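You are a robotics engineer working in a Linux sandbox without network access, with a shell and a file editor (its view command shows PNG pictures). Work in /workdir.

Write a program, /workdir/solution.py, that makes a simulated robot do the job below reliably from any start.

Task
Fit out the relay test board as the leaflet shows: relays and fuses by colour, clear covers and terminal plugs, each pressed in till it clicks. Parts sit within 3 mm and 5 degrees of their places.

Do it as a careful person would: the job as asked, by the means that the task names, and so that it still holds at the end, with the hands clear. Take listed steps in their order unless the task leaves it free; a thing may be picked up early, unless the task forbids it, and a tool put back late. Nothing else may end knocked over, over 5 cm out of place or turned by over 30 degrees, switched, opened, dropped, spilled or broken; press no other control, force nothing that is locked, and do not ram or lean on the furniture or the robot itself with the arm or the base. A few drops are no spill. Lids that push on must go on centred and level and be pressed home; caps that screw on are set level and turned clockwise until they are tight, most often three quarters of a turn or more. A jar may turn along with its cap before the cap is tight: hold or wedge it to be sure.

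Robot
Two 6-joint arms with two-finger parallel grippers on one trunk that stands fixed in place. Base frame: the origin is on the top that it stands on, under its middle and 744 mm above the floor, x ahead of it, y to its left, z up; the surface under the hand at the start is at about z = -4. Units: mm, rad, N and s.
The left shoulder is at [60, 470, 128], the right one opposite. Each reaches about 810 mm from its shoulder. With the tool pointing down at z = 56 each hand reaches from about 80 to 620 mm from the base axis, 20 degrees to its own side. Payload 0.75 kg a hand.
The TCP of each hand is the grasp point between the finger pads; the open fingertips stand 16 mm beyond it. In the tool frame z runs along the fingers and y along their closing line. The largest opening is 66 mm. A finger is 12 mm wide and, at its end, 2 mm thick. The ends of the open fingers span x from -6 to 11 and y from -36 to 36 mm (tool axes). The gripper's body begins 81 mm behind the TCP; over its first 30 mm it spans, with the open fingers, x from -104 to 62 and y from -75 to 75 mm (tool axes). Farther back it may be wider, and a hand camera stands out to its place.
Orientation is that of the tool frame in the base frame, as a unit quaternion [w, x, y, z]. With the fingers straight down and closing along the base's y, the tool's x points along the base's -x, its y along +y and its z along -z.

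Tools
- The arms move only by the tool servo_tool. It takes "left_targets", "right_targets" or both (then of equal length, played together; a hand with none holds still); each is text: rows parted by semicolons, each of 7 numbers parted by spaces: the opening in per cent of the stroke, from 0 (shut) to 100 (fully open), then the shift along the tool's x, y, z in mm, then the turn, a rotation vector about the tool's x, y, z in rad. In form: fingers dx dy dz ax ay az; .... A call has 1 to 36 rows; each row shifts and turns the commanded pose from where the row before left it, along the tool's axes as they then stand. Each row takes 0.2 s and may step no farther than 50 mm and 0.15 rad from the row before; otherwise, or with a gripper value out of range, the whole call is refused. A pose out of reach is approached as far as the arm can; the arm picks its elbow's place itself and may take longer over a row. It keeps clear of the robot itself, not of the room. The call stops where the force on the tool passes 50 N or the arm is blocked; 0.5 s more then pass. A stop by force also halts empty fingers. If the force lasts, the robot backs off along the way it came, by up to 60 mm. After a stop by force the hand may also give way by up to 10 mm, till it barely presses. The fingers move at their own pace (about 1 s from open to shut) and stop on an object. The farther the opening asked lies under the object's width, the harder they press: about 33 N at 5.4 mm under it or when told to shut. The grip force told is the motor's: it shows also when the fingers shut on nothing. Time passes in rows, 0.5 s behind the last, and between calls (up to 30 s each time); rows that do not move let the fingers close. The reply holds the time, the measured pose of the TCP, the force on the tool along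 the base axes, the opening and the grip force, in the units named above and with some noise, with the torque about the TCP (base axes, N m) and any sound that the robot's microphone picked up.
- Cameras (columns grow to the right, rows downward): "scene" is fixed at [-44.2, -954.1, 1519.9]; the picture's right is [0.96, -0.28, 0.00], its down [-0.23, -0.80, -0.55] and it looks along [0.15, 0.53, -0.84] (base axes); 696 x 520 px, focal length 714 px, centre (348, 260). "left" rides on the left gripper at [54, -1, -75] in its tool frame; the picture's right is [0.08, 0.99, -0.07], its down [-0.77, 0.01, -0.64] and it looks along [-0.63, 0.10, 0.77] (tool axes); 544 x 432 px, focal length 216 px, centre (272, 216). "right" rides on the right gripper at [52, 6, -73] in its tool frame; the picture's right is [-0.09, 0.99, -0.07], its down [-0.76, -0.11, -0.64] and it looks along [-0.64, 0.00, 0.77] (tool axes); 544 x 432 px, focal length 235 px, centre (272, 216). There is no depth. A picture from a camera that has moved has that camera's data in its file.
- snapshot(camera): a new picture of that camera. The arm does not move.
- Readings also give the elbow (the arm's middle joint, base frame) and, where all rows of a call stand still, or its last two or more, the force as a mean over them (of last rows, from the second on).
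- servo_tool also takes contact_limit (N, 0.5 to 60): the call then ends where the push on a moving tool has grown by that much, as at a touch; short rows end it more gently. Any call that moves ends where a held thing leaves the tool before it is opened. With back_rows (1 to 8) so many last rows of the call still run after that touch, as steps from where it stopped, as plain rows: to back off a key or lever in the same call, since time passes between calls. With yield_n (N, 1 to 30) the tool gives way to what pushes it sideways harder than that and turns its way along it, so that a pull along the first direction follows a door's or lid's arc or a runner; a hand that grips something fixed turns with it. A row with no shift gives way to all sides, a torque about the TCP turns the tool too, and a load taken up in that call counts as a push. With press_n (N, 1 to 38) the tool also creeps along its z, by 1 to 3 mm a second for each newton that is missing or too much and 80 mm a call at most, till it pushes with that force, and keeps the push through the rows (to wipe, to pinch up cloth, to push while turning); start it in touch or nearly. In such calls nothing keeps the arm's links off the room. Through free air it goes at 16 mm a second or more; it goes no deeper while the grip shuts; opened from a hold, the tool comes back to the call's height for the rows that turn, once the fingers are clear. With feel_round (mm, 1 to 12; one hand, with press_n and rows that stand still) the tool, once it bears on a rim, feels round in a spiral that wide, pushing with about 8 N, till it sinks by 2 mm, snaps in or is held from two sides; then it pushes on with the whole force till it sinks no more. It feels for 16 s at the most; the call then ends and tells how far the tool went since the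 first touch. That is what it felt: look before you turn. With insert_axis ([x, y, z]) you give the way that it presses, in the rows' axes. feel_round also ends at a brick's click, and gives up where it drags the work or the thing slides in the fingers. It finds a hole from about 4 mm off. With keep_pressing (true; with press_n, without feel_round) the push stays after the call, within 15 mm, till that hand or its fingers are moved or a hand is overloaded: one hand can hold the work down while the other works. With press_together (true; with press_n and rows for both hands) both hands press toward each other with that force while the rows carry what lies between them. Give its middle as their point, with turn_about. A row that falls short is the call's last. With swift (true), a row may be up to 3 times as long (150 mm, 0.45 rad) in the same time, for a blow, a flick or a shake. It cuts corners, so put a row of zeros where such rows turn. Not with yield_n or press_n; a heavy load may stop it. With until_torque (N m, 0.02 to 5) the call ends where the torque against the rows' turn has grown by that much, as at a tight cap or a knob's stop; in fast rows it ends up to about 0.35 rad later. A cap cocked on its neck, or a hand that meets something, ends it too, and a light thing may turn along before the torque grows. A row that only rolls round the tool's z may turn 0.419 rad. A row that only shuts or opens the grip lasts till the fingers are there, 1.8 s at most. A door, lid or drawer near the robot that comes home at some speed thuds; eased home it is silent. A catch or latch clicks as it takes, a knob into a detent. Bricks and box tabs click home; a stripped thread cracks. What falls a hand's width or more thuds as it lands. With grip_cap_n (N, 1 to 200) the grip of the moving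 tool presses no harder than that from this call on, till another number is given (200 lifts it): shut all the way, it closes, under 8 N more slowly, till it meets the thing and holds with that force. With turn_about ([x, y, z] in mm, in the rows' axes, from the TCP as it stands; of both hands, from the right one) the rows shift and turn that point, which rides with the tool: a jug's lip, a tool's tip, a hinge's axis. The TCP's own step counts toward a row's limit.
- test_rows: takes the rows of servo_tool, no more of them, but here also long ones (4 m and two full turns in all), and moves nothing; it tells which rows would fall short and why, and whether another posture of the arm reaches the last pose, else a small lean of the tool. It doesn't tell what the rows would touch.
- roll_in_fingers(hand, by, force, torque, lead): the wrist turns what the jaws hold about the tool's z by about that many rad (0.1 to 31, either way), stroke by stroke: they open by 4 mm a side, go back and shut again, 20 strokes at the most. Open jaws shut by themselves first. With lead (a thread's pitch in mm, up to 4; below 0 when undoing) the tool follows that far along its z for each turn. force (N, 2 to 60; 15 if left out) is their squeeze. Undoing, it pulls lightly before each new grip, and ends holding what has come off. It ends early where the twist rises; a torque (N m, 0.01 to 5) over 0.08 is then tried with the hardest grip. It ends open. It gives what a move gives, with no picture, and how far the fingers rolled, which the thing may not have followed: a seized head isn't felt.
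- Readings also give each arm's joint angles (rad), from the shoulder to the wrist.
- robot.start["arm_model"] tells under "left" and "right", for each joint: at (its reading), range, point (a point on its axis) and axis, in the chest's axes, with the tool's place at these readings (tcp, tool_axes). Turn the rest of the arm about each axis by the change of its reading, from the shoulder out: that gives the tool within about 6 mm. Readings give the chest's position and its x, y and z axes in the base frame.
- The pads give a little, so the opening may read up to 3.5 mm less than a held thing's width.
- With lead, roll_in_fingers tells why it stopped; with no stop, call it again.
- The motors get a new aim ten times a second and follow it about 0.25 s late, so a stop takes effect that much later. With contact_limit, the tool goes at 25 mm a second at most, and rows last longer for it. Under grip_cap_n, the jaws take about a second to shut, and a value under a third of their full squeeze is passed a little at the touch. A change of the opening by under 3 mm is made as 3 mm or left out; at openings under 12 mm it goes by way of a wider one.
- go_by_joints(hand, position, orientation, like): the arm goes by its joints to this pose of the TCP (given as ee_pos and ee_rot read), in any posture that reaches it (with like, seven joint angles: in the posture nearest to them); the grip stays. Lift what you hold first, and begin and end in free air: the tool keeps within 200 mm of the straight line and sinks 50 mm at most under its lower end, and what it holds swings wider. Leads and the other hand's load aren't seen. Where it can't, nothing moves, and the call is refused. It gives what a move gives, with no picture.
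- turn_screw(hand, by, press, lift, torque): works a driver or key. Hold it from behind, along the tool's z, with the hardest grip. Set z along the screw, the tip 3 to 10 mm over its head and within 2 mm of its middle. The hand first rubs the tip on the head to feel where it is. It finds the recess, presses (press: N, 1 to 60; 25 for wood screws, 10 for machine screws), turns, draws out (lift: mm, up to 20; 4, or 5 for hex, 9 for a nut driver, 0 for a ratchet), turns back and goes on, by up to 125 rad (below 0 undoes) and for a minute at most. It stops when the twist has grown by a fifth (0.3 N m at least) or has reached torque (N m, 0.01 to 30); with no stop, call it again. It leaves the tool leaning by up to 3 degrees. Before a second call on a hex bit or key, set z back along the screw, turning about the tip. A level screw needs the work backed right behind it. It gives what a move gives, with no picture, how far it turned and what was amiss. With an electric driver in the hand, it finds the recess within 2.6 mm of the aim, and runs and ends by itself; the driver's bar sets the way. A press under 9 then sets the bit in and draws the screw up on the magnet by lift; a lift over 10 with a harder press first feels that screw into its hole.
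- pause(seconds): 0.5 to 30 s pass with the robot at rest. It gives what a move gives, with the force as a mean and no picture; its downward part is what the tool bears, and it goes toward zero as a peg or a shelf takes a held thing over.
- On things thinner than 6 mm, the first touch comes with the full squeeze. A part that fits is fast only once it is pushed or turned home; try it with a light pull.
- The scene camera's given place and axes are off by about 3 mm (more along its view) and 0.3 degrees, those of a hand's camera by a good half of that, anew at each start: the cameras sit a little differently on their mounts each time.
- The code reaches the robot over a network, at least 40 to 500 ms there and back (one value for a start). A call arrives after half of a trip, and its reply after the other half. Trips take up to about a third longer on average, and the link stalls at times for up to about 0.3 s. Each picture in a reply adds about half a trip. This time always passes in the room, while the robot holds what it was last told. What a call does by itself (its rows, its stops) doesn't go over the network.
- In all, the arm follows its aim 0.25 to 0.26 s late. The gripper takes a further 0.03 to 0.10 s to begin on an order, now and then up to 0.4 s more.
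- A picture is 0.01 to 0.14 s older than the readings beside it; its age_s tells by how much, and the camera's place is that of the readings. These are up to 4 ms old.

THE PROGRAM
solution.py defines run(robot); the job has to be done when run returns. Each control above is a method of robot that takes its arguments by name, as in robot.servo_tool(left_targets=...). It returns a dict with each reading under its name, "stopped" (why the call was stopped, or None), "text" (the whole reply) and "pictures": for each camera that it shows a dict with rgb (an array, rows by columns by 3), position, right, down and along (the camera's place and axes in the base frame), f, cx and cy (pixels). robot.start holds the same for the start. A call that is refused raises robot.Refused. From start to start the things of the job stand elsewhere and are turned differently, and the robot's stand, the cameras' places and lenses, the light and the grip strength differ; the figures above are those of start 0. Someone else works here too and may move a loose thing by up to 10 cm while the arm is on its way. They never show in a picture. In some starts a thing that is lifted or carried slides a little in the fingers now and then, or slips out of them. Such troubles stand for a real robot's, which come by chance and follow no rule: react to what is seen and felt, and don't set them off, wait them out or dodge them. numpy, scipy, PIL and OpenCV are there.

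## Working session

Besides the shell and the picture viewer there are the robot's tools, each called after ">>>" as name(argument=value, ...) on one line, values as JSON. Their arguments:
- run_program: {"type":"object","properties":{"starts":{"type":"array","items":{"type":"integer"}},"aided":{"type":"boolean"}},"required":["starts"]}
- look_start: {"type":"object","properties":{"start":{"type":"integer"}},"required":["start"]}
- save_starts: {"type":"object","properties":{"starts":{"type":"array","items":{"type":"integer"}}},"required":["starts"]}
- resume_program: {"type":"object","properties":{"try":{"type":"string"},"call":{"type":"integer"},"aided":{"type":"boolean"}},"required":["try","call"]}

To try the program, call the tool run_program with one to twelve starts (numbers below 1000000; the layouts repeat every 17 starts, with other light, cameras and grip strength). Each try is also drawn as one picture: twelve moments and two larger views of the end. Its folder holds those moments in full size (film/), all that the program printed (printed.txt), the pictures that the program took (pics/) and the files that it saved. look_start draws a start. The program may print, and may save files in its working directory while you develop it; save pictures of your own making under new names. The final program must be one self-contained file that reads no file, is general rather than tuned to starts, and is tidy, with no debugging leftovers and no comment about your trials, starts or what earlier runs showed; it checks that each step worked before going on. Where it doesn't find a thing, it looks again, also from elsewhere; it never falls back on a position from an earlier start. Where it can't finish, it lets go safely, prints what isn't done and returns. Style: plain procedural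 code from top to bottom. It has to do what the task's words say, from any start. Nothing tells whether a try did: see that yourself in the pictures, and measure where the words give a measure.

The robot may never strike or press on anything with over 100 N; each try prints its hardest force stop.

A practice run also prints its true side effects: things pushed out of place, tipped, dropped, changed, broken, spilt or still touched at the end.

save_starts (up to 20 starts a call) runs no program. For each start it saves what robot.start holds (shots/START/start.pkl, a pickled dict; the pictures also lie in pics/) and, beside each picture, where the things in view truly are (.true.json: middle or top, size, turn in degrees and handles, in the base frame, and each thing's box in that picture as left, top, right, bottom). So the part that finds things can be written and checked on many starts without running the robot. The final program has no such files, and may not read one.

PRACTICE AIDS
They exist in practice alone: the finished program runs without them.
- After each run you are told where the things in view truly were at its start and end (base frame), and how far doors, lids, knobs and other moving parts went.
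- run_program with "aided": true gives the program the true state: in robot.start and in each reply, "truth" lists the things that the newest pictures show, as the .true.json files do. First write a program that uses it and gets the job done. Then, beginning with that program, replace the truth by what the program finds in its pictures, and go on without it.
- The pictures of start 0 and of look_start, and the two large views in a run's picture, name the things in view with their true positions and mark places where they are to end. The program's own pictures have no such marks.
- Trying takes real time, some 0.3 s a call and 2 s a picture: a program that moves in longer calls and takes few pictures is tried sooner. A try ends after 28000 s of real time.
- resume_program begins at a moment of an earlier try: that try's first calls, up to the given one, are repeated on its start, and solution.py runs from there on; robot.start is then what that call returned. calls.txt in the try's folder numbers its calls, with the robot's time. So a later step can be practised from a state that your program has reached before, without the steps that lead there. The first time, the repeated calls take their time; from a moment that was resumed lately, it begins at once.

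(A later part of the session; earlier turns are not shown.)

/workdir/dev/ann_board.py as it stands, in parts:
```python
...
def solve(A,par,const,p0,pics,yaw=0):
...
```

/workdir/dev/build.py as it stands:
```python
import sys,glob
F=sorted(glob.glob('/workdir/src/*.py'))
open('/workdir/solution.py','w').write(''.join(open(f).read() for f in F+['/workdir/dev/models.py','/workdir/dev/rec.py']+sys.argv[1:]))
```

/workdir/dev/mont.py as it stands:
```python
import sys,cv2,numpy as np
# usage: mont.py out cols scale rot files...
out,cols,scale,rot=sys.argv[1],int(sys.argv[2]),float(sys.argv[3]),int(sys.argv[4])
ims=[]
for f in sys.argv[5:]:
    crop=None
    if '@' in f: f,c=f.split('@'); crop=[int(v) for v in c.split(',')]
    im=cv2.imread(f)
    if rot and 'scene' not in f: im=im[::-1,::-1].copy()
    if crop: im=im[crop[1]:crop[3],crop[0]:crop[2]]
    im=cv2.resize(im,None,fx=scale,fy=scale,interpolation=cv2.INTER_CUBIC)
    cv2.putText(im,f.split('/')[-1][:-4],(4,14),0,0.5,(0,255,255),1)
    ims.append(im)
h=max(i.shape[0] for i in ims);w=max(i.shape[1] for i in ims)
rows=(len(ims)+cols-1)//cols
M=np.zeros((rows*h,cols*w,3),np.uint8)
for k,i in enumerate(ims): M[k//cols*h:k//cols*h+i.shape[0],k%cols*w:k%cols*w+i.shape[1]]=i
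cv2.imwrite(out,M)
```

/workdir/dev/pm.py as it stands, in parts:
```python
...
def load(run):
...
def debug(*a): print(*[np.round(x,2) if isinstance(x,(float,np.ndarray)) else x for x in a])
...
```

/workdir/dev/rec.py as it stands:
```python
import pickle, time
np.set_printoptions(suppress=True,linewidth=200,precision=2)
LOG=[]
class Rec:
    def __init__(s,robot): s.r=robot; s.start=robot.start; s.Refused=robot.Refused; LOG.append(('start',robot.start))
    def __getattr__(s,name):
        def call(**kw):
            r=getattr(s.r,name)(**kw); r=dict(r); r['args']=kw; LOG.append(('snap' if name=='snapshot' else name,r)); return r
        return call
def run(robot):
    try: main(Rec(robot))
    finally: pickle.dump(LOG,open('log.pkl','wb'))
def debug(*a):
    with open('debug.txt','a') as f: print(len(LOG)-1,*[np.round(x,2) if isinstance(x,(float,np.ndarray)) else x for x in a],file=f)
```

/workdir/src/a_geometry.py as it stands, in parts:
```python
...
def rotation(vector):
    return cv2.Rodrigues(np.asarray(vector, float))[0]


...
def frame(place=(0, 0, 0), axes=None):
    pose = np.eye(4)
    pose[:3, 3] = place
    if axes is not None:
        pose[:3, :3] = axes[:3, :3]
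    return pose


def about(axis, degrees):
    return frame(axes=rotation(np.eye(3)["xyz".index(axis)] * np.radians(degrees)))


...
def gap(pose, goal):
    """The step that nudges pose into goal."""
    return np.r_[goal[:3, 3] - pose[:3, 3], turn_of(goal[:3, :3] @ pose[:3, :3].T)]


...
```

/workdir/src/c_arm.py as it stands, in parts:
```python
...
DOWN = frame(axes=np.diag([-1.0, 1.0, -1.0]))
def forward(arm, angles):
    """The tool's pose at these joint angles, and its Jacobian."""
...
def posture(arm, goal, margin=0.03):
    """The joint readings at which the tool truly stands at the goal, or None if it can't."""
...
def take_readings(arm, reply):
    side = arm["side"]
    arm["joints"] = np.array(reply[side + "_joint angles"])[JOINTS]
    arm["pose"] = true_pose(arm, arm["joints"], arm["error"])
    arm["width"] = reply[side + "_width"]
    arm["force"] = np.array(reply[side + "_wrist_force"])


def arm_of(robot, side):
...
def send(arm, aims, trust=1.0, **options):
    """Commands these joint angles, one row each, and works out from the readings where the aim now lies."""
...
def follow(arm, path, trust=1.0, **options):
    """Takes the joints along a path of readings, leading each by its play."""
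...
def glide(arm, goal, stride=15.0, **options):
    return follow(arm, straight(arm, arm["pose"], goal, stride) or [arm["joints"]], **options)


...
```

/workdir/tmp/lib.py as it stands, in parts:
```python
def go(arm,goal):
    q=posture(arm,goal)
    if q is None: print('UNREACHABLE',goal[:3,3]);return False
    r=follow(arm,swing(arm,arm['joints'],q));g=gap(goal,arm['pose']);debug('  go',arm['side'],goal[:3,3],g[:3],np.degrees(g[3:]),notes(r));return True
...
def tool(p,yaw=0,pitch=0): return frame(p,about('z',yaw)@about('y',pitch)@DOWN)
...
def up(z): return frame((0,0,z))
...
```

```bash
cd /workdir; tail -n +33 runs/009_start0/debug.txt | grep -v ' go ' | cut -c1-330
```

```text
23 calibrate [265.17 -11.51  11.85   5.72   0.93] [-0.31 -0.19  0.96  2.68 -2.95  1.16  0.   -0.3   0.41  0.33  0.42 -0.  ] [-0.52 -0.11  0.46 -0.46  0.76  1.87 -0.   -0.12  0.15 -0.13  0.12  0.  ] 1.44
28   truth blue relay [248.0, 209.0, 19.0] -64.0 0 [0.0, 37.0]
28 part q0.49 [252.05 204.77  -1.44] [ 0.08  0.64 25.1 ]
29   settle 1 [-0.27  0.72  0.12] [-0.11 -0.13 -0.31]
30   truth blue relay [248.0, 209.0, 19.0] -64.0 0 [0.0, 37.0]
30 part q0.41 [252.56 205.26  -2.01] [ 0.22  0.59 25.01]
31   settle 1 [-0.05 -0.13  0.62] [-0.26  0.13  0.18]
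32 grip 19.2 20.69 32.6 [ 1.4 -0.3  3.5] []
32 held0 [  0.22   0.01 -32.05] [ 0.29 -0.2  -0.18]
34   truth blue relay [249.0, 210.0, 108.0] -64.0 0 [90.0, 127.0]
34 held q0.34 [  0.12   0.1  -32.32] [ 0.   -0.52 -0.76]
37 hover rel [ 0.94  0.38 15.35] [-0.4   0.45  0.19] q 0.6 0.31 board [-0.29  0.69 -0.21] held [ -0.17   0.08 -32.39] [-0.1  -0.04 -0.6 ]
37   truth blue relay [291.0, 73.0, 53.0] -83.0 0 [34.0, 71.0]
39   settle 2 [ 0.22 -0.07 -0.32] [-0.09 -0.07  0.14]
40 hover rel [0.65 0.3  9.61] [-0.04  0.07  0.26] q 0.6 0.27 board [-0.82  0.3  -0.7 ] held [ -0.19   0.1  -32.42] [-0.04  0.03 -0.58]
40   truth blue relay [291.0, 73.0, 47.0] -83.0 1 [28.0, 66.0]
43   settle 3 [-0.48 -0.07 -0.27] [0.38 0.25 0.41]
44 hover rel [-1.76 -0.39  8.98] [0.49 0.34 0.28] q 0.6 0.29 board [ 0.42  0.94 -0.39] held [ -0.28   0.13 -32.37] [ 0.02  0.12 -0.55]
44   truth blue relay [288.0, 72.0, 46.0] -83.0 1 [28.0, 65.0]
45 down [293.53  66.08  52.49] F [ 0.6 -3.9 11.4] w 19.2 97.7 []
46 down rel [ 0.11 -1.66  4.55] [-0.28 -0.21 -0.66] q 0.59 0.27 board [-0.22  0.44 -0.82] held [ -0.04   0.12 -32.48] [-0.05 -0.17 -0.77]
46   truth blue relay [290.0, 71.0, 42.0] -84.0 1 [23.0, 61.0]
47 press6 [293.53  66.08  52.49] F [ 1.2 -3.5  9.5] w 19.2 101.3 []
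48 pressed rel [ 0.13 -1.72  4.62] [-0.38 -0.28 -0.69] q 0.59 0.29 board [-0.21  0.43 -0.82] held [ -0.01   0.06 -32.4 ] [-0.15 -0.25 -0.79]
48   truth blue relay [290.0, 71.0, 42.0] -84.0 1 [23.0, 61.0]
49 press15 [293.3   66.48  52.34] F [-1.7  1.3 15.8] w 19.2 105.1 []
50 pressed rel [ 0.08 -1.69  4.4 ] [-0.67 -0.2  -0.64] q 0.6 0.28 board [-0.3   0.67 -0.94] held [ -0.1    0.11 -32.53] [-0.06  0.01 -0.69]
50   truth blue relay [290.0, 71.0, 42.0] -84.0 1 [23.0, 61.0]
51 press30 [292.99  66.29  52.03] F [-7.3 11.5 32.2] w 19.2 109.0 []
52 pressed rel [ 0.21 -0.97  2.79] [-1.11 -0.39 -0.72] q 0.58 0.25 board [-0.5  -0.6   0.55] held [ -0.01   0.13 -32.6 ] [-0.04 -0.01 -0.76]
52   truth blue relay [290.0, 72.0, 40.0] -84.0 1 [21.0, 59.0]
53 feel [292.26  69.37  51.12] F [ 11.5 -19.4   6.9] w 19.2 126.9 ['the left tool went since the first touch: [-0.8, 2.4, 0.0]']
54 felt rel [-0.    0.41  2.86] [-2.87 -1.11  0.4 ] q 0.58 0.27 board [-0.41  0.2  -0.5 ] held [ -0.22   0.07 -32.49] [-0.01  0.26 -0.42]
54   truth blue relay [289.0, 74.0, 40.0] -83.0 3 [21.0, 60.0]
55 ease [292.26  69.37  51.12] F [ 11.6 -18.1   4.6] w 19.2 130.6 []
56 open [289.37  74.36  48.49] F [ 6.2 -9.4  4.7] w 29.7 132.2 []
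57 released rel [0.1  0.64 2.83] [-4.34 -2.31 -0.05] q 0.57 0.25 board [-0.66  0.33 -0.64] held [ -0.22   0.07 -32.49] [-0.01  0.26 -0.42]
57   truth blue relay [289.0, 74.0, 40.0] -84.0 6 [20.0, 61.0]
60 left rel [ 2.46 -1.83  0.29] [-1.44 -0.17  0.95] q 0.57 0.11 board [-0.35  0.38 -0.69] held [ -0.22   0.07 -32.49] [-0.01  0.26 -0.42]
60   truth blue relay [289.0, 81.0, 42.0] -85.0 30 [19.0, 64.0]
64   truth relay cover [351.0, 213.0, 18.0] -172.0 0 [0.0, 37.0]
64 part q0.73 [354.01 208.22  -2.34] [ 1.   -0.67 97.  ]
65   settle 1 [0.61 0.04 0.18] [-0.11 -0.15  0.26]
66   truth relay cover [351.0, 213.0, 18.0] -172.0 0 [0.0, 37.0]
66 part q0.70 [354.45 209.28  -3.05] [ 1.91 -1.08 96.56]
68   settle 2 [0.15 0.36 1.23] [-0.24 -0.09  0.05]
69 grip 29.4 31.68 33.3 [ 7.2 -5.9 -0.1] []
69 held0 [ -3.19   0.6  -38.03] [ 0.02 -0.36 -0.23]
71   truth relay cover [350.0, 213.0, 108.0] -172.0 0 [90.0, 126.0]
71 held q0.69 [ -3.24   0.15 -39.07] [0.26 0.11 0.06]
74 hover rel [-0.24 -1.14 45.52] [-0.64  0.52 -0.01] q 0.64 0.7 board [-0.08  0.98  0.39] held [ -3.77   0.23 -38.27] [0.03 0.81 0.23]
74   truth relay cover [290.0, 71.0, 89.0] 97.0 1 [70.0, 108.0]
75   settle 1 [ 0.26 -0.3  -0.61] [-0.1  -0.22  0.03]
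76 hover rel [ 0.79 -0.   36.55] [ 0.02 -0.51 -0.09] q 0.65 0.66 board [-0.62  0.4   0.55] held [ -3.78   0.22 -38.22] [0.02 0.65 0.07]
76   truth relay cover [291.0, 72.0, 80.0] 97.0 0 [61.0, 98.0]
76   settle 0 [ 0.45  0.02 -0.43] [ 0.07 -0.5  -0.09]
77 hover rel [ 0.92 -0.03 36.57] [-0.07 -0.85 -0.17] q 0.65 0.67 board [-0.61  0.4   0.54] held [ -3.66   0.18 -38.18] [-0.07  0.29 -0.01]
77   truth relay cover [291.0, 72.0, 80.0] 97.0 0 [61.0, 98.0]
78 down [297.57  65.82  94.82] F [-0.7 -0.8  8.9] w 29.4 166.7 []
79 down rel [ 1.09 -2.53 34.06] [-1.04 -0.15 -0.01] q 0.65 0.67 board [ 0.04  0.25 -0.1 ] held [ -3.45   0.17 -38.37] [-0.09  0.21  0.09]
79   truth relay cover [291.0, 70.0, 78.0] 97.0 1 [59.0, 96.0]
80 down [297.61  52.69  91.21] F [ 0.8 -5.5 34. ] w 29.4 170.2 ['heard: snap']
81 down rel [  0.13 -17.84  30.99] [-4.05 -1.2   0.32] q 0.64 0.64 board [ 0.12  0.29 -0.32] held [ -3.8    0.27 -38.22] [0.35 0.67 0.58]
81   truth relay cover [292.0, 56.0, 74.0] 96.0 4 [54.0, 94.0]
82 press6 [297.28  55.56  90.81] F [ 1.7 -3.4  8.7] w 29.4 173.9 []
83 pressed rel [ -0.21 -13.29  31.02] [-1.4  -0.58 -1.  ] q 0.64 0.66 board [-0.    0.65 -1.02] held [ -3.52   0.34 -38.39] [0.42 0.55 0.35]
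83   truth relay cover [291.0, 59.0, 74.0] 95.0 2 [56.0, 93.0]
84 press15 [297.37  55.39  91.49] F [ 3.2 -8.8 17.4] w 29.4 177.7 []
85 pressed rel [  0.01 -13.47  30.96] [-1.47 -1.25 -0.88] q 0.64 0.65 board [ 0.13  0.5  -0.29] held [ -3.32   0.32 -38.45] [ 0.45 -0.09  0.43]
85   truth relay cover [291.0, 59.0, 74.0] 95.0 2 [56.0, 93.0]
86 press30 [297.42  53.77  90.74] F [  5.  -10.1  33.1] w 29.4 181.5 []
87 pressed rel [ -0.4  -16.33  30.66] [-3.15 -1.17 -0.86] q 0.64 0.62 board [ 0.33  0.7  -0.46] held [ -3.69   0.09 -38.12] [0.07 0.31 0.38]
87   truth relay cover [291.0, 57.0, 74.0] 95.0 3 [54.0, 93.0]
88 feel [298.56  55.45  90.65] F [  9.3 -12.9   8.5] w 29.4 199.5 ['the left tool went since the first touch: [0.8, 1.5, 0.3]']
89 felt rel [  0.49 -13.58  30.83] [-1.03 -0.68 -0.12] q 0.65 0.65 board [ 0.66  0.77 -0.71] held [ -3.63   0.06 -38.2 ] [-0.    0.63  0.09]
89   truth relay cover [292.0, 59.0, 74.0] 96.0 1 [55.0, 93.0]
90 ease [297.24  56.63  91.77] F [ 4.2 -5.7  4.6] w 29.4 203.2 []
91 open [290.08  57.96  88.79] F [-0.4  0.6  1.4] w 39.5 204.8 []
92 released rel [-2.93 -1.29  2.77] [-2.16  0.76 -0.33] q 0.63 0.27 board [-0.06  0.34 -0.41] held [ -3.63   0.06 -38.2 ] [-0.    0.63  0.09]
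92   truth relay cover [287.0, 61.0, 73.0] 86.0 7 [52.0, 93.0]
95 left rel [-1.28 -1.62 -1.27] [-0.86 -1.18 -1.04] q 0.52 0.31 board [ 0.47  0.51 -0.03] held [ -3.63   0.06 -38.2 ] [-0.    0.63  0.09]
95   truth blue relay [290.0, 74.0, 38.0] -81.0 7 [18.0, 58.0]
100   truth red fuse [331.0, -296.0, 16.0] -108.0 0 [1.0, 31.0]
100 part q0.43 [ 330.33 -300.87   -0.06] [  0.07  -0.48 -18.9 ]
104   settle 3 [-1.29 -1.37 -2.97] [-0.57  0.62  0.12]
105   truth red fuse [331.0, -296.0, 16.0] -108.0 0 [1.0, 31.0]
105 part q0.38 [ 329.3  -301.63   -1.78] [ -0.01  -0.57 -19.09]
109   settle 3 [-2.42 -0.99 -1.31] [-0.44  0.44  0.04]
110 grip 25.9 27.91 33.5 [-5.5 -3.   0.3] []
110 held0 [ -1.22   2.51 -30.48] [ 0.23 -0.69 -0.24]
112   truth red fuse [330.0, -300.0, 107.0] -108.0 0 [92.0, 122.0]
112 held q0.26 [  0.2    0.2  -31.03] [ 0.91 -1.24  0.77]
115 hover rel [-0.01  1.42 17.73] [0.18 0.5  0.38] q 0.49 0.32 board [0.93 0.05 1.13] held [ -0.39   0.25 -30.53] [ 1.07 -0.53  0.77]
115   truth red fuse [265.0, -82.0, 50.0] -84.0 1 [35.0, 65.0]
119   settle 3 [0.17 0.48 0.7 ] [-0.03 -0.13 -0.02]
120 hover rel [ 0.84  1.15 15.94] [ 0.46 -0.28  0.12] q 0.49 0.33 board [ 0.21 -0.54  0.08] held [ -0.53   0.46 -30.23] [ 1.49 -0.64  0.96]
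120   truth red fuse [266.0, -82.0, 48.0] -84.0 1 [33.0, 63.0]
124   settle 3 [-0.17 -0.36  1.11] [0.16 0.25 0.18]
125 hover rel [-0.26 -0.31 15.45] [0.66 0.25 0.24] q 0.5 0.33 board [-0.14 -0.21  0.04] held [ -0.69   0.73 -30.01] [ 2.04 -0.6   1.1 ]
125   truth red fuse [266.0, -84.0, 47.0] -84.0 1 [32.0, 63.0]
126 down [268.82 -86.8   51.9 ] F [1.3 0.7 4.7] w 25.9 254.1 []
127 down rel [ 0.7  -0.05  7.37] [0.04 0.   0.07] q 0.48 0.33 board [-0.14  0.12  0.3 ] held [ -0.67   0.55 -30.3 ] [ 1.72 -0.4   1.  ]
127   truth red fuse [267.0, -84.0, 40.0] -84.0 2 [24.0, 55.0]
128 press6 [268.78 -85.93  49.14] F [-0.1 -0.6  8.8] w 25.9 257.8 []
129 pressed rel [0.76 0.99 4.59] [ 0.14 -0.14  0.2 ] q 0.48 0.33 board [-0.05  0.02  0.28] held [ -0.6    0.57 -30.36] [ 1.74 -0.46  1.07]
129   truth red fuse [266.0, -83.0, 37.0] -84.0 2 [21.0, 52.0]
130 press15 [269.16 -85.96  43.88] F [-0.7 -3.5 17.2] w 25.9 261.5 ['heard: snap']
131 pressed rel [ 1.84  0.81 -0.53] [-0.25 -2.3   0.2 ] q 0.48 0.26 board [ 0.41 -0.06  0.52] held [  0.46   0.31 -29.94] [ 1.3  -2.58  0.97]
131   truth red fuse [266.0, -83.0, 31.0] -84.0 1 [16.0, 47.0]
132 press30 [269.1  -86.03  43.21] F [ -5.5 -10.3  32.4] w 25.9 265.2 []
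133 pressed rel [ 2.7   0.82 -0.86] [ 0.46 -3.85  0.04] q 0.48 0.26 board [0.32 0.11 0.35] held [  1.19   0.36 -29.82] [ 1.67 -3.89  0.81]
133   truth red fuse [266.0, -83.0, 31.0] -84.0 0 [16.0, 46.0]
134 feel [268.68 -85.82  43.99] F [ 7.4  1.8 10.6] w 25.9 283.1 ['the right tool went since the first touch: [-0.3, -0.2, 0.3]']
135 felt rel [ 3.08  0.01 -0.72] [-0.93 -4.9  -1.73] q 0.48 0.28 board [0.32 0.52 0.92] held [  1.61   0.42 -30.03] [ 1.64 -4.45  0.88]
135   truth red fuse [266.0, -83.0, 31.0] -86.0 2 [16.0, 47.0]
136 ease [268.68 -85.82  43.99] F [7.1 2.1 6.2] w 25.9 286.9 []
137 open [257.42 -81.91  42.94] F [ 1.2 -3.4  0.3] w 36.4 288.4 []
138 released rel [0.25 0.4  0.69] [-1.03 -2.32 -1.55] q 0.51 0.32 board [-0.02 -0.34  0.2 ] held [  1.61   0.42 -30.03] [ 1.64 -4.45  0.88]
138   truth red fuse [266.0, -83.0, 31.0] -85.0 2 [16.0, 47.0]
141 left rel [-0.26  0.45  1.34] [-1.14 -1.01 -1.28] q 0.54 0.29 board [-0.37  0.41  0.24] held [  1.61   0.42 -30.03] [ 1.64 -4.45  0.88]
141   truth red fuse [266.0, -83.0, 31.0] -86.0 2 [16.0, 47.0]
145   truth terminal plug [245.0, -270.0, 12.0] -109.0 4 [0.0, 25.0]
145 part q0.34 [ 245.05 -267.51    1.42] [  0.05   0.96 -19.22]
146   settle 1 [-0.81  0.23 -0.26] [ 0.38 -0.13 -0.  ]
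147   truth terminal plug [245.0, -270.0, 12.0] -109.0 4 [0.0, 25.0]
147 part q0.36 [ 245.22 -266.99    2.09] [  0.21   2.07 -19.66]
151   settle 3 [ 0.35 -0.41  1.45] [-0.1  -0.13 -0.21]
152 grip 21.3 22.96 32.8 [ 3.   2.7 -0.5] []
152 held0 [ -3.74   0.47 -30.62] [-0.01  0.31  0.21]
154   truth terminal plug [249.0, -265.0, 103.0] -110.0 3 [91.0, 115.0]
154 held q0.48 [ -1.74  -0.07 -33.11] [ 0.23  0.52 -0.51]
163 hover rel [ 2.39  1.24 22.66] [ 0.51 -0.5  -0.02] q 0.5 0.43 board [0.01 0.05 0.56] held [ -1.65  -0.03 -32.75] [ 0.4  -0.09 -0.61]
163   truth terminal plug [234.0, -86.0, 50.0] -83.0 1 [38.0, 62.0]
167   settle 3 [-0.84 -0.84  0.56] [-0.27  0.22 -0.03]
168 hover rel [-1.93 -0.16 17.39] [1.13 0.37 1.12] q 0.51 0.42 board [ 0.58 -0.    1.59] held [ -2.05   0.59 -32.08] [ 1.88 -0.06  0.5 ]
168   truth terminal plug [230.0, -88.0, 44.0] -83.0 2 [32.0, 56.0]
172   settle 3 [-0.32 -1.36 -2.76] [-0.47  0.07  0.27]
173 hover rel [-0.21 -0.8  16.08] [0.61 0.37 1.07] q 0.51 0.45 board [-0.15 -0.48 -0.23] held [ -2.28   0.89 -31.86] [2.82 0.24 1.46]
173   truth terminal plug [232.0, -89.0, 43.0] -84.0 3 [30.0, 55.0]
174 down [236.4  -88.11  60.38] F [-1.9 -6.6  8. ] w 21.3 354.0 []
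175 down rel [ 1.75  2.83 14.65] [ 1.12 -0.41 -0.03] q 0.52 0.45 board [ 0.   -0.6   0.08] held [ -2.51   0.91 -31.58] [2.91 0.32 1.46]
175   truth terminal plug [234.0, -85.0, 41.0] -85.0 2 [29.0, 53.0]
176 down [237.18 -85.36  60.36] F [-1.6 -4.7 25.7] w 21.3 356.6 []
177 down rel [ 3.09  5.09 14.36] [ 1.29 -0.85 -0.24] q 0.52 0.45 board [-0.05  0.02  0.38] held [ -2.56   0.79 -31.61] [2.58 0.55 1.26]
177   truth terminal plug [235.0, -83.0, 41.0] -85.0 1 [29.0, 53.0]
178 press6 [235.82 -88.66  60.78] F [-1.2 -2.2  8.2] w 21.3 360.4 []
179 pressed rel [ 0.87  1.75 14.56] [ 0.75 -0.27  0.26] q 0.51 0.46 board [ 0.28 -0.19  0.52] held [ -2.42   1.12 -31.75] [3.43 0.37 1.79]
179   truth terminal plug [233.0, -86.0, 41.0] -85.0 2 [29.0, 53.0]
180 press15 [236.53 -87.    60.72] F [ 0.7  2.1 17.3] w 21.3 364.2 []
181 pressed rel [ 1.61  3.35 14.72] [ 1.28 -0.65  0.38] q 0.51 0.45 board [0.41 0.15 0.71] held [ -2.52   1.18 -31.47] [3.59 0.19 1.9 ]
181   truth terminal plug [234.0, -85.0, 41.0] -85.0 2 [29.0, 53.0]
182 press30 [238.52 -82.26  60.11] F [ 1.7  3.8 34.4] w 21.3 367.9 []
183 pressed rel [ 4.99  8.8  13.87] [ 2.94 -1.72  0.53] q 0.52 0.44 board [ 0.31 -0.07  0.41] held [ -2.18   1.23 -31.81] [ 3.78 -0.08  1.93]
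183   truth terminal plug [236.0, -79.0, 41.0] -85.0 0 [29.0, 53.0]
184 feel [251.64 -84.56  51.58] F [-0.7 -1.5 -1.9] w 21.3 378.0 ['the right tool went since the first touch: [13.2, -1.9, -8.1]', 'stopped in row 10 (right hand): it sank and bears again, or is held from two sides; the commanded pose is now the measured one']
185 felt rel [17.07  4.58  6.07] [1.33 0.01 0.5 ] q 0.48 0.44 board [ 0.27 -0.16 -0.06] held [ -2.62   0.95 -31.51] [2.99 1.03 1.98]
185   truth terminal plug [249.0, -81.0, 33.0] -85.0 2 [21.0, 45.0]
186 ease [251.9  -83.13  51.55] F [-0.6 -0.3  2.4] w 21.3 381.8 []
187 open [251.9  -83.13  51.55] F [-0.3 -0.4  1.9] w 31.1 383.6 []
188 released rel [ 0.29  1.08 -0.46] [-1.1  -0.18 -0.41] q 0.47 0.17 board [ 0.17 -0.02  0.51] held [ -2.62   0.95 -31.51] [2.99 1.03 1.98]
188   truth red fuse [266.0, -83.0, 31.0] -86.0 2 [16.0, 47.0]
191 left rel [ 1.15  1.15 -0.58] [-0.52 -3.44 -0.11] q 0.52 0.21 board [ 0.07 -0.17  0.49] held [ -2.62   0.95 -31.51] [2.99 1.03 1.98]
191   truth red fuse [266.0, -83.0, 31.0] -86.0 2 [16.0, 47.0]
```

```bash
cd /workdir
cat > dev/dump.py <<'E'
import sys,pickle,cv2,os,glob
# dump.py run : writes the logged pictures to tmp/v/<log index>.png
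L=pickle.load(open(sys.argv[1]+'/log.pkl','rb'))
d='tmp/'+(sys.argv[2] if len(sys.argv)>2 else 'v');os.makedirs(d,exist_ok=True)
for f in glob.glob(d+'/*'): os.remove(f)
for k,(tag,r) in enumerate(L):
    if tag=='snap':
        for c,p in r['pictures'].items(): cv2.imwrite(f'{d}/{k}{"scene" if c=="scene" else ""}.png',p['rgb'][...,::-1])
E
python dev/dump.py runs/009_start0 v; ls tmp/v | sort -n | tr '\n' ' '; python dev/mont.py tmp/a.png 4 2 1 $(for i in 44 52 60 77 95 125 141 173 175 191; do echo tmp/v/$i.png@180,170,410,400; done) tmp/v/157.png@160,120,390,350 tmp/v/159.png@160,120,390,350
```

```text
3.png 5.png 7.png 9.png 11.png 15.png 17.png 19.png 21.png 23.png 28.png 30.png 34.png 37.png 40.png 44.png 46.png 48.png 50.png 52.png 54.png 57.png 60.png 64.png 66.png 71.png 74.png 76.png 77.png 79.png 81.png 83.png 85.png 87.png 89.png 92.png 95.png 100.png 105.png 112.png 115.png 120.png 125.png 127.png 129.png 131.png 133.png 135.png 138.png 141.png 145.png 147.png 154.png 157.png 159.png 163.png 168.png 173.png 175.png 177.png 179.png 181.png 183.png 185.png 188.png 191.png 
```

View /workdir/tmp/a.png

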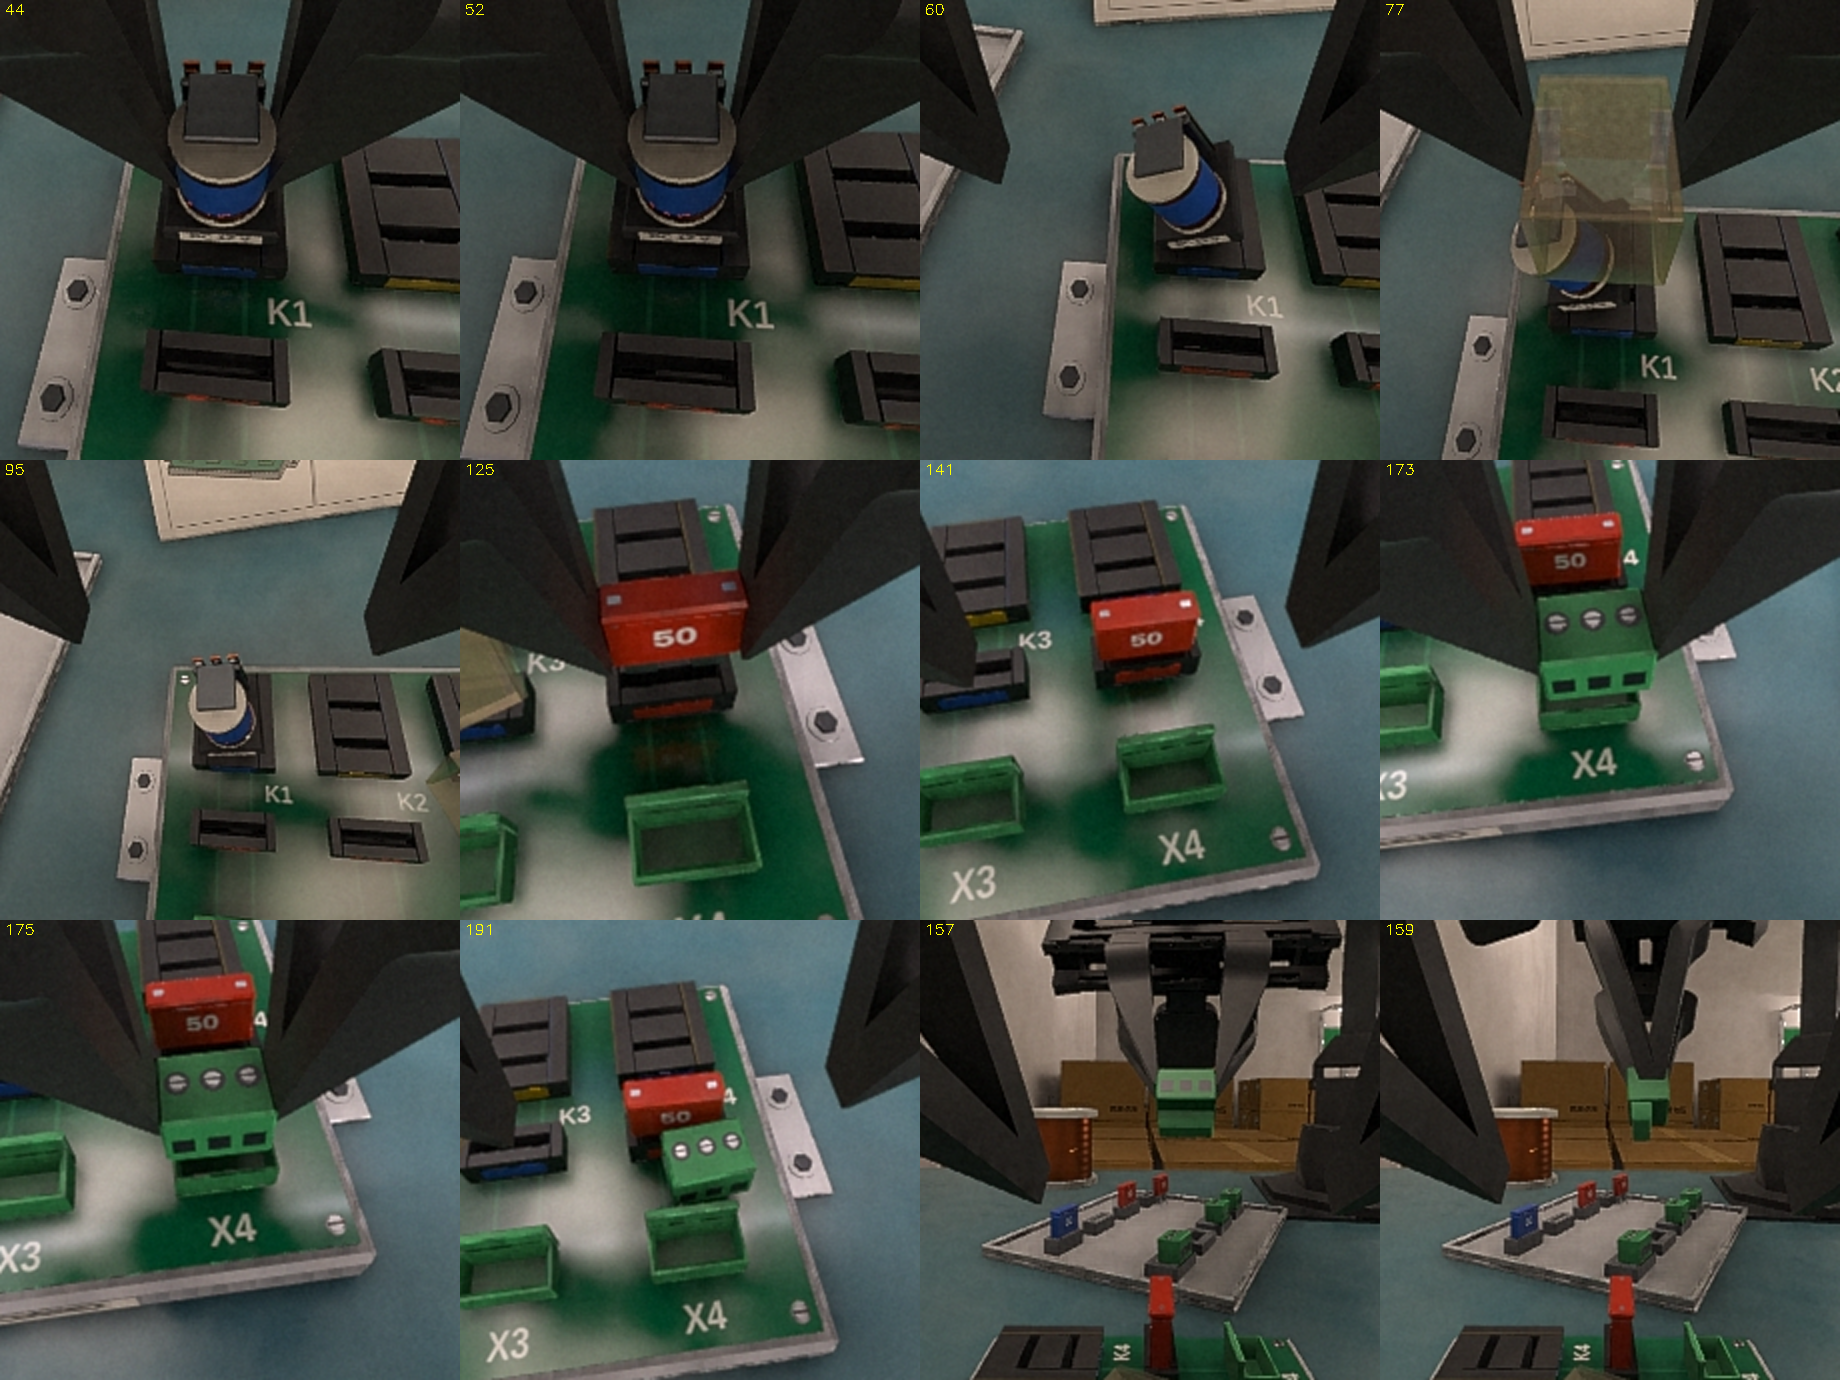

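```bash
cd /workdir && cat > tmp/stiff.py <<'E'
exec(open('dev/pm.py').read())
def series(run,h):
    L=pickle.load(open('runs/%s/log.pkl'%run,'rb'));a=arm_of(NS(start=L[0][1]),h);C=a['pose'];out=[]
    for k,(t,r) in enumerate(L):
        if t=='servo_tool' and h+'_targets' in r['args']:
            for row in r['args'][h+'_targets'].split(';'):
                x=np.array(row.split(),float);C=C@frame(x[1:4],rotation(x[4:]))
            take_readings(a,r);P,J=forward(a,a['joints']);e=-np.linalg.solve(J,gap(P,C))
            out.append((k,e*1000,np.array(r[h+'_wrist_force']),np.array(r[h+'_torque']),J,r))
    return out
if __name__=='__main__':
  S=series('007_start0','left')[4:]
  for k,e,F,T,J,r in S[::2]: print(k,e.round(0),J.T@np.r_[F/1000,T],F,T)
E
python tmp/stiff.py
```

```text
6 [ 1. -5. -6. -6.  7.  4.] [-0.34 -1.19 -0.66 -0.04  0.26  0.03] [0.7 0.  3.1] [0.26 0.21 0.03]
8 [ 1. -5. -6. -6.  7.  4.] [-0.27 -1.21 -1.16 -0.02 -0.13  0.02] [ 1.4 -1.8  3. ] [0.25 0.21 0.02]
10 [ 1. -5. -6. -6.  7.  4.] [ 0.13 -1.63 -1.08  0.13  0.11  0.01] [ 0.1 -0.9  3.9] [0.23 0.19 0.01]
13 [ 1. -5. -6. -6.  5.  4.] [ 0.22 -1.22 -0.7   0.17  0.19  0.04] [-0.4 -0.4  3. ] [0.19 0.15 0.04]
15 [ 1. -5. -6. -6.  5.  4.] [ 0.16 -0.59  0.46  0.12  0.73  0.02] [-1.6  2.6  1.7] [0.1  0.09 0.02]
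17 [-1. -8.  1. -7. -5.  1.] [ 0.08 -1.01  0.45 -0.05  0.72 -0.04] [-1.9  4.   2.1] [-0.13 -0.12 -0.04]
19 [ -3. -10.  -0.  -7.  -4.  -2.] [-0.21 -1.83 -1.44 -0.19 -0.19  0.01] [ 1.  -1.2  3.9] [ 0.14 -0.06  0.01]
21 [ -2. -11.   3. -10.  -4.  -2.] [-0.04 -0.73  0.55  0.02  0.61  0.02] [-1.7  3.9  1.4] [-0.24 -0.08  0.02]
23 [ -4. -13.   3.  -6.  -5.  -5.] [-0.16 -1.4  -0.83 -0.21  0.01 -0.05] [0.4 0.2 2.9] [ 0.03 -0.11 -0.05]
25 [-2. -6.  3. -3.  1. -2.] [-0.16 -0.5  -0.36 -0.    0.16 -0.  ] [ 0.6 -0.5  1.6] [0.24 0.18 0.  ]
27 [ 0.  0.  6. -7.  4.  3.] [0.22 0.63 1.28 0.15 0.76 0.04] [-1.9  2.9 -0.8] [0.06 0.07 0.04]
29 [ 2.  6.  4. -6.  4.  2.] [-0.09  0.76  0.36 -0.13  0.11 -0.05] [ 0.6 -0.6 -1.1] [ 0.27  0.06 -0.05]
31 [ 1. 15. -0. -4.  7.  4.] [-0.22  0.92  0.42  0.03 -0.05  0.04] [ 0.6 -0.4 -1.8] [0.03 0.12 0.04]
33 [ 3. 21.  3. -3.  1.  5.] [ 0.24  2.24  1.05  0.19 -0.43  0.01] [-0.2 -0.8 -5.3] [-0.3  -0.04  0.01]
35 [ 3. 23. -2. -4.  4.  4.] [-0.06  1.73 -0.18  0.07 -0.87 -0.  ] [ 2.2 -4.5 -3.7] [0.08 0.14 0.  ]
37 [ 3. 24. -3. -4.  7.  7.] [-0.13  1.43 -0.84  0.09 -1.19  0.07] [ 3.1 -6.4 -3. ] [0.16 0.19 0.07]
39 [ 5. 25.  1. -5.  8. 10.] [ 0.22  1.85  0.39  0.22 -0.49  0.04] [ 0.8 -3.  -3.8] [0.05 0.14 0.04]
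41 [ 3. 17. -2. -8. -0.  7.] [-0.4   0.61 -1.86 -0.08 -1.82  0.02] [ 4.4 -7.6 -2. ] [-0.11  0.04  0.02]
43 [ 1. 10. -1. -7. -3.  4.] [ 0.04 -0.57 -2.99 -0.1  -1.9  -0.03] [  4.6 -10.    1. ] [ 0.31  0.05 -0.02]
45 [-1.  4.  2. -8. -4.  1.] [-0.19 -0.58 -2.38 -0.2  -1.43 -0.04] [ 4.  -7.5  1.1] [ 0.28  0.03 -0.04]
47 [  1.  -2.  -2. -10.  -2.   2.] [-0.28  0.54  1.37 -0.11  0.65 -0.03] [-1.3  4.4 -1.3] [-0.24 -0.09 -0.03]
49 [-1. -7. -6. -9.  2. -1.] [-0.03 -1.31 -0.39 -0.14  0.52 -0.06] [-0.3  1.1  3.4] [ 0.3   0.04 -0.06]
51 [ 0. -7. -5. -9. -1. -2.] [-0.57 -0.34  0.53 -0.16  0.38  0.01] [-0.3  3.5  0.4] [-0.28 -0.06  0.01]
53 [-2. -7. -4. -8. -2. -0.] [ 0.53 -1.04 -0.35  0.22  0.09  0.01] [-1.6  0.8  1.9] [-0.18 -0.08  0.01]
55 [  0. -12.   5. -10.  -5.  -0.] [ 0.03 -1.31 -0.78 -0.03  0.14 -0.02] [ 0.1 -0.3  3.1] [ 0.18  0.04 -0.02]
```

```bash
cd /workdir
cat > tmp/e4.py <<'E'
def main(robot):
    L,R=arm_of(robot,'left'),arm_of(robot,'right');rng=np.random.default_rng(0);D=[];Pn=[]
    for arm,s in ((L,1),(R,-1)):
        go(R,tool([250,-330,230]));go(L,tool([250,330,230]))
        go(arm,tool([270,0,180]));go(arm,tool([270,0,90]))
        for k in range(24):
            goal=tool(np.array([270,0,90])+rng.normal(0,1,3)*(2,2,4));q0=arm['joints'];q=posture(arm,goal);n=(1,5)[k%2]
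            r=follow(arm,[q0+(q-q0)*(i+1)/n for i in range(n)],0);q1=arm['joints'];f1=arm['force']
            take_readings(arm,robot.pause(seconds=0.5));q2=arm['joints'];f2=arm['force']
            take_readings(arm,robot.pause(seconds=1));D.append((s,n,q0,q,arm['aim'],q1,q2,arm['joints'],f1,f2,arm['force']))
        arm['opening']=0
        for rot in (np.eye(4),about('x',-25*s),about('y',-20)):
            P=frame([150,20*s,150],rot@DOWN);go(arm,P);go(arm,up(-115)@P)
            for i in range(12):
                glide(arm,up(-120-3*i)@P,trust=0)
                if arm['force'][2]>9: break
            q=arm['joints'];J=forward(arm,q)[1];tip=arm['pose'][:3,2]*16
            for F in (5,15,25,35,25,10):
                tau=J.T@np.r_[0,0,-F,np.cross(tip,(0,0,-F))]/1000
                a=q+tau/np.array([300,280,600,130,130,100])+np.array([0,.014,0,0,0,0])
                r=send(arm,[(arm['aim']+a)/2,a,a,a,a],0);Pn.append((s,F,tau,a,q,arm['joints'],arm['force'],r['stopped']))
                debug(s,F,'tau',tau,'dq',np.round((arm['joints']-q)*1000),'F',arm['force'],r['stopped'] or '')
            glide(arm,up(-100)@P);go(arm,P)
    pickle.dump((D,Pn),open('d.pkl','wb'))
E
python dev/build.py tmp/lib.py tmp/e4.py
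```

```text
(no output)
```

>>> run_program(starts=[0,9], aided=true)

```text
start 0: the program ran to its end; ended at 440 s after 258 calls; force stops 0; side effects: none; picture: runs/010_start0/film.png
truly, at the start (base frame, mm): blue relay middle [222.0, 337.0, 19.0], turned -119.0 degrees; yellow relay middle [256.0, 386.0, 19.0], turned -21.0 degrees; yellow relay middle [245.0, 262.0, 19.0], turned 159.0 degrees; blue relay middle [248.0, 209.0, 19.0], turned -64.0 degrees; relay cover middle [323.0, 383.0, 18.0], turned -159.0 degrees; relay cover middle [324.0, 318.0, 18.0], turned 21.0 degrees; relay cover middle [351.0, 267.0, 18.0], turned 15.0 degrees; relay cover middle [351.0, 213.0, 18.0], turned -172.0 degrees; red fuse middle [331.0, -296.0, 16.0], turned -108.0 degrees; red fuse middle [316.0, -344.0, 16.0], turned -108.0 degrees; blue fuse middle [347.0, -248.0, 16.0], turned -108.0 degrees; red fuse middle [287.0, -399.0, 15.0], turned 70.0 degrees; terminal plug middle [246.0, -269.0, 12.0], turned -108.0 degrees; terminal plug middle [230.0, -317.0, 12.0], turned -108.0 degrees; terminal plug middle [215.0, -365.0, 12.0], turned -108.0 degrees; fuse tray middle [281.0, -306.0, 4.0], turned -108.0 degrees
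truly, at the end (base frame, mm): blue relay middle [222.0, 337.0, 19.0], turned -119.0 degrees; yellow relay middle [256.0, 386.0, 19.0], turned -21.0 degrees; yellow relay middle [245.0, 262.0, 19.0], turned 159.0 degrees; blue relay middle [248.0, 209.0, 19.0], turned -64.0 degrees; relay cover middle [323.0, 383.0, 18.0], turned -159.0 degrees; relay cover middle [324.0, 318.0, 18.0], turned 21.0 degrees; relay cover middle [351.0, 267.0, 18.0], turned 15.0 degrees; relay cover middle [351.0, 213.0, 18.0], turned -172.0 degrees; red fuse middle [331.0, -296.0, 16.0], turned -108.0 degrees; red fuse middle [316.0, -344.0, 16.0], turned -108.0 degrees; blue fuse middle [347.0, -248.0, 16.0], turned -108.0 degrees; red fuse middle [287.0, -399.0, 15.0], turned 70.0 degrees; terminal plug middle [262.0, -220.0, 12.0], turned -108.0 degrees; terminal plug middle [246.0, -269.0, 12.0], turned -108.0 degrees; terminal plug middle [230.0, -317.0, 12.0], turned -108.0 degrees; terminal plug middle [215.0, -365.0, 12.0], turned -108.0 degrees

start 9: the program ran to its end; ended at 338 s after 254 calls; force stops 0; side effects: none; picture: runs/010_start9/film.png
truly, at the start (base frame, mm): blue relay middle [271.0, 204.0, 24.0], turned 126.0 degrees; yellow relay middle [246.0, 375.0, 24.0], turned -143.0 degrees; yellow relay middle [272.0, 263.0, 24.0], turned 93.0 degrees; blue relay middle [262.0, 310.0, 24.0], turned 98.0 degrees; relay cover middle [348.0, 373.0, 23.0], turned -67.0 degrees; relay cover middle [353.0, 319.0, 23.0], turned 95.0 degrees; relay cover middle [338.0, 264.0, 23.0], turned -67.0 degrees; relay cover middle [371.0, 205.0, 23.0], turned 116.0 degrees; red fuse middle [404.0, -290.0, 21.0], turned -70.0 degrees; red fuse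 middle [412.0, -358.0, 20.0], turned 95.0 degrees; blue fuse middle [370.0, -233.0, 20.0], turned 100.0 degrees; red fuse middle [444.0, -400.0, 21.0], turned -70.0 degrees; terminal plug middle [287.0, -270.0, 17.0], turned -70.0 degrees; terminal plug middle [307.0, -325.0, 17.0], turned -70.0 degrees; terminal plug middle [327.0, -380.0, 17.0], turned -70.0 degrees; terminal plug middle [347.0, -435.0, 17.0], turned -70.0 degrees
truly, at the end (base frame, mm): blue relay middle [271.0, 204.0, 24.0], turned 126.0 degrees; yellow relay middle [246.0, 375.0, 24.0], turned -143.0 degrees; yellow relay middle [272.0, 263.0, 24.0], turned 93.0 degrees; blue relay middle [262.0, 310.0, 24.0], turned 98.0 degrees; relay cover middle [348.0, 373.0, 23.0], turned -67.0 degrees; relay cover middle [353.0, 319.0, 23.0], turned 95.0 degrees; relay cover middle [338.0, 264.0, 23.0], turned -67.0 degrees; relay cover middle [371.0, 205.0, 23.0], turned 116.0 degrees; red fuse middle [404.0, -290.0, 21.0], turned -70.0 degrees; red fuse middle [412.0, -358.0, 20.0], turned 95.0 degrees; blue fuse middle [370.0, -233.0, 20.0], turned 100.0 degrees; red fuse middle [444.0, -400.0, 21.0], turned -70.0 degrees; terminal plug middle [287.0, -270.0, 17.0], turned -70.0 degrees; terminal plug middle [307.0, -325.0, 17.0], turned -70.0 degrees; terminal plug middle [327.0, -380.0, 17.0], turned -70.0 degrees; terminal plug middle [347.0, -435.0, 17.0], turned -70.0 degrees
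```

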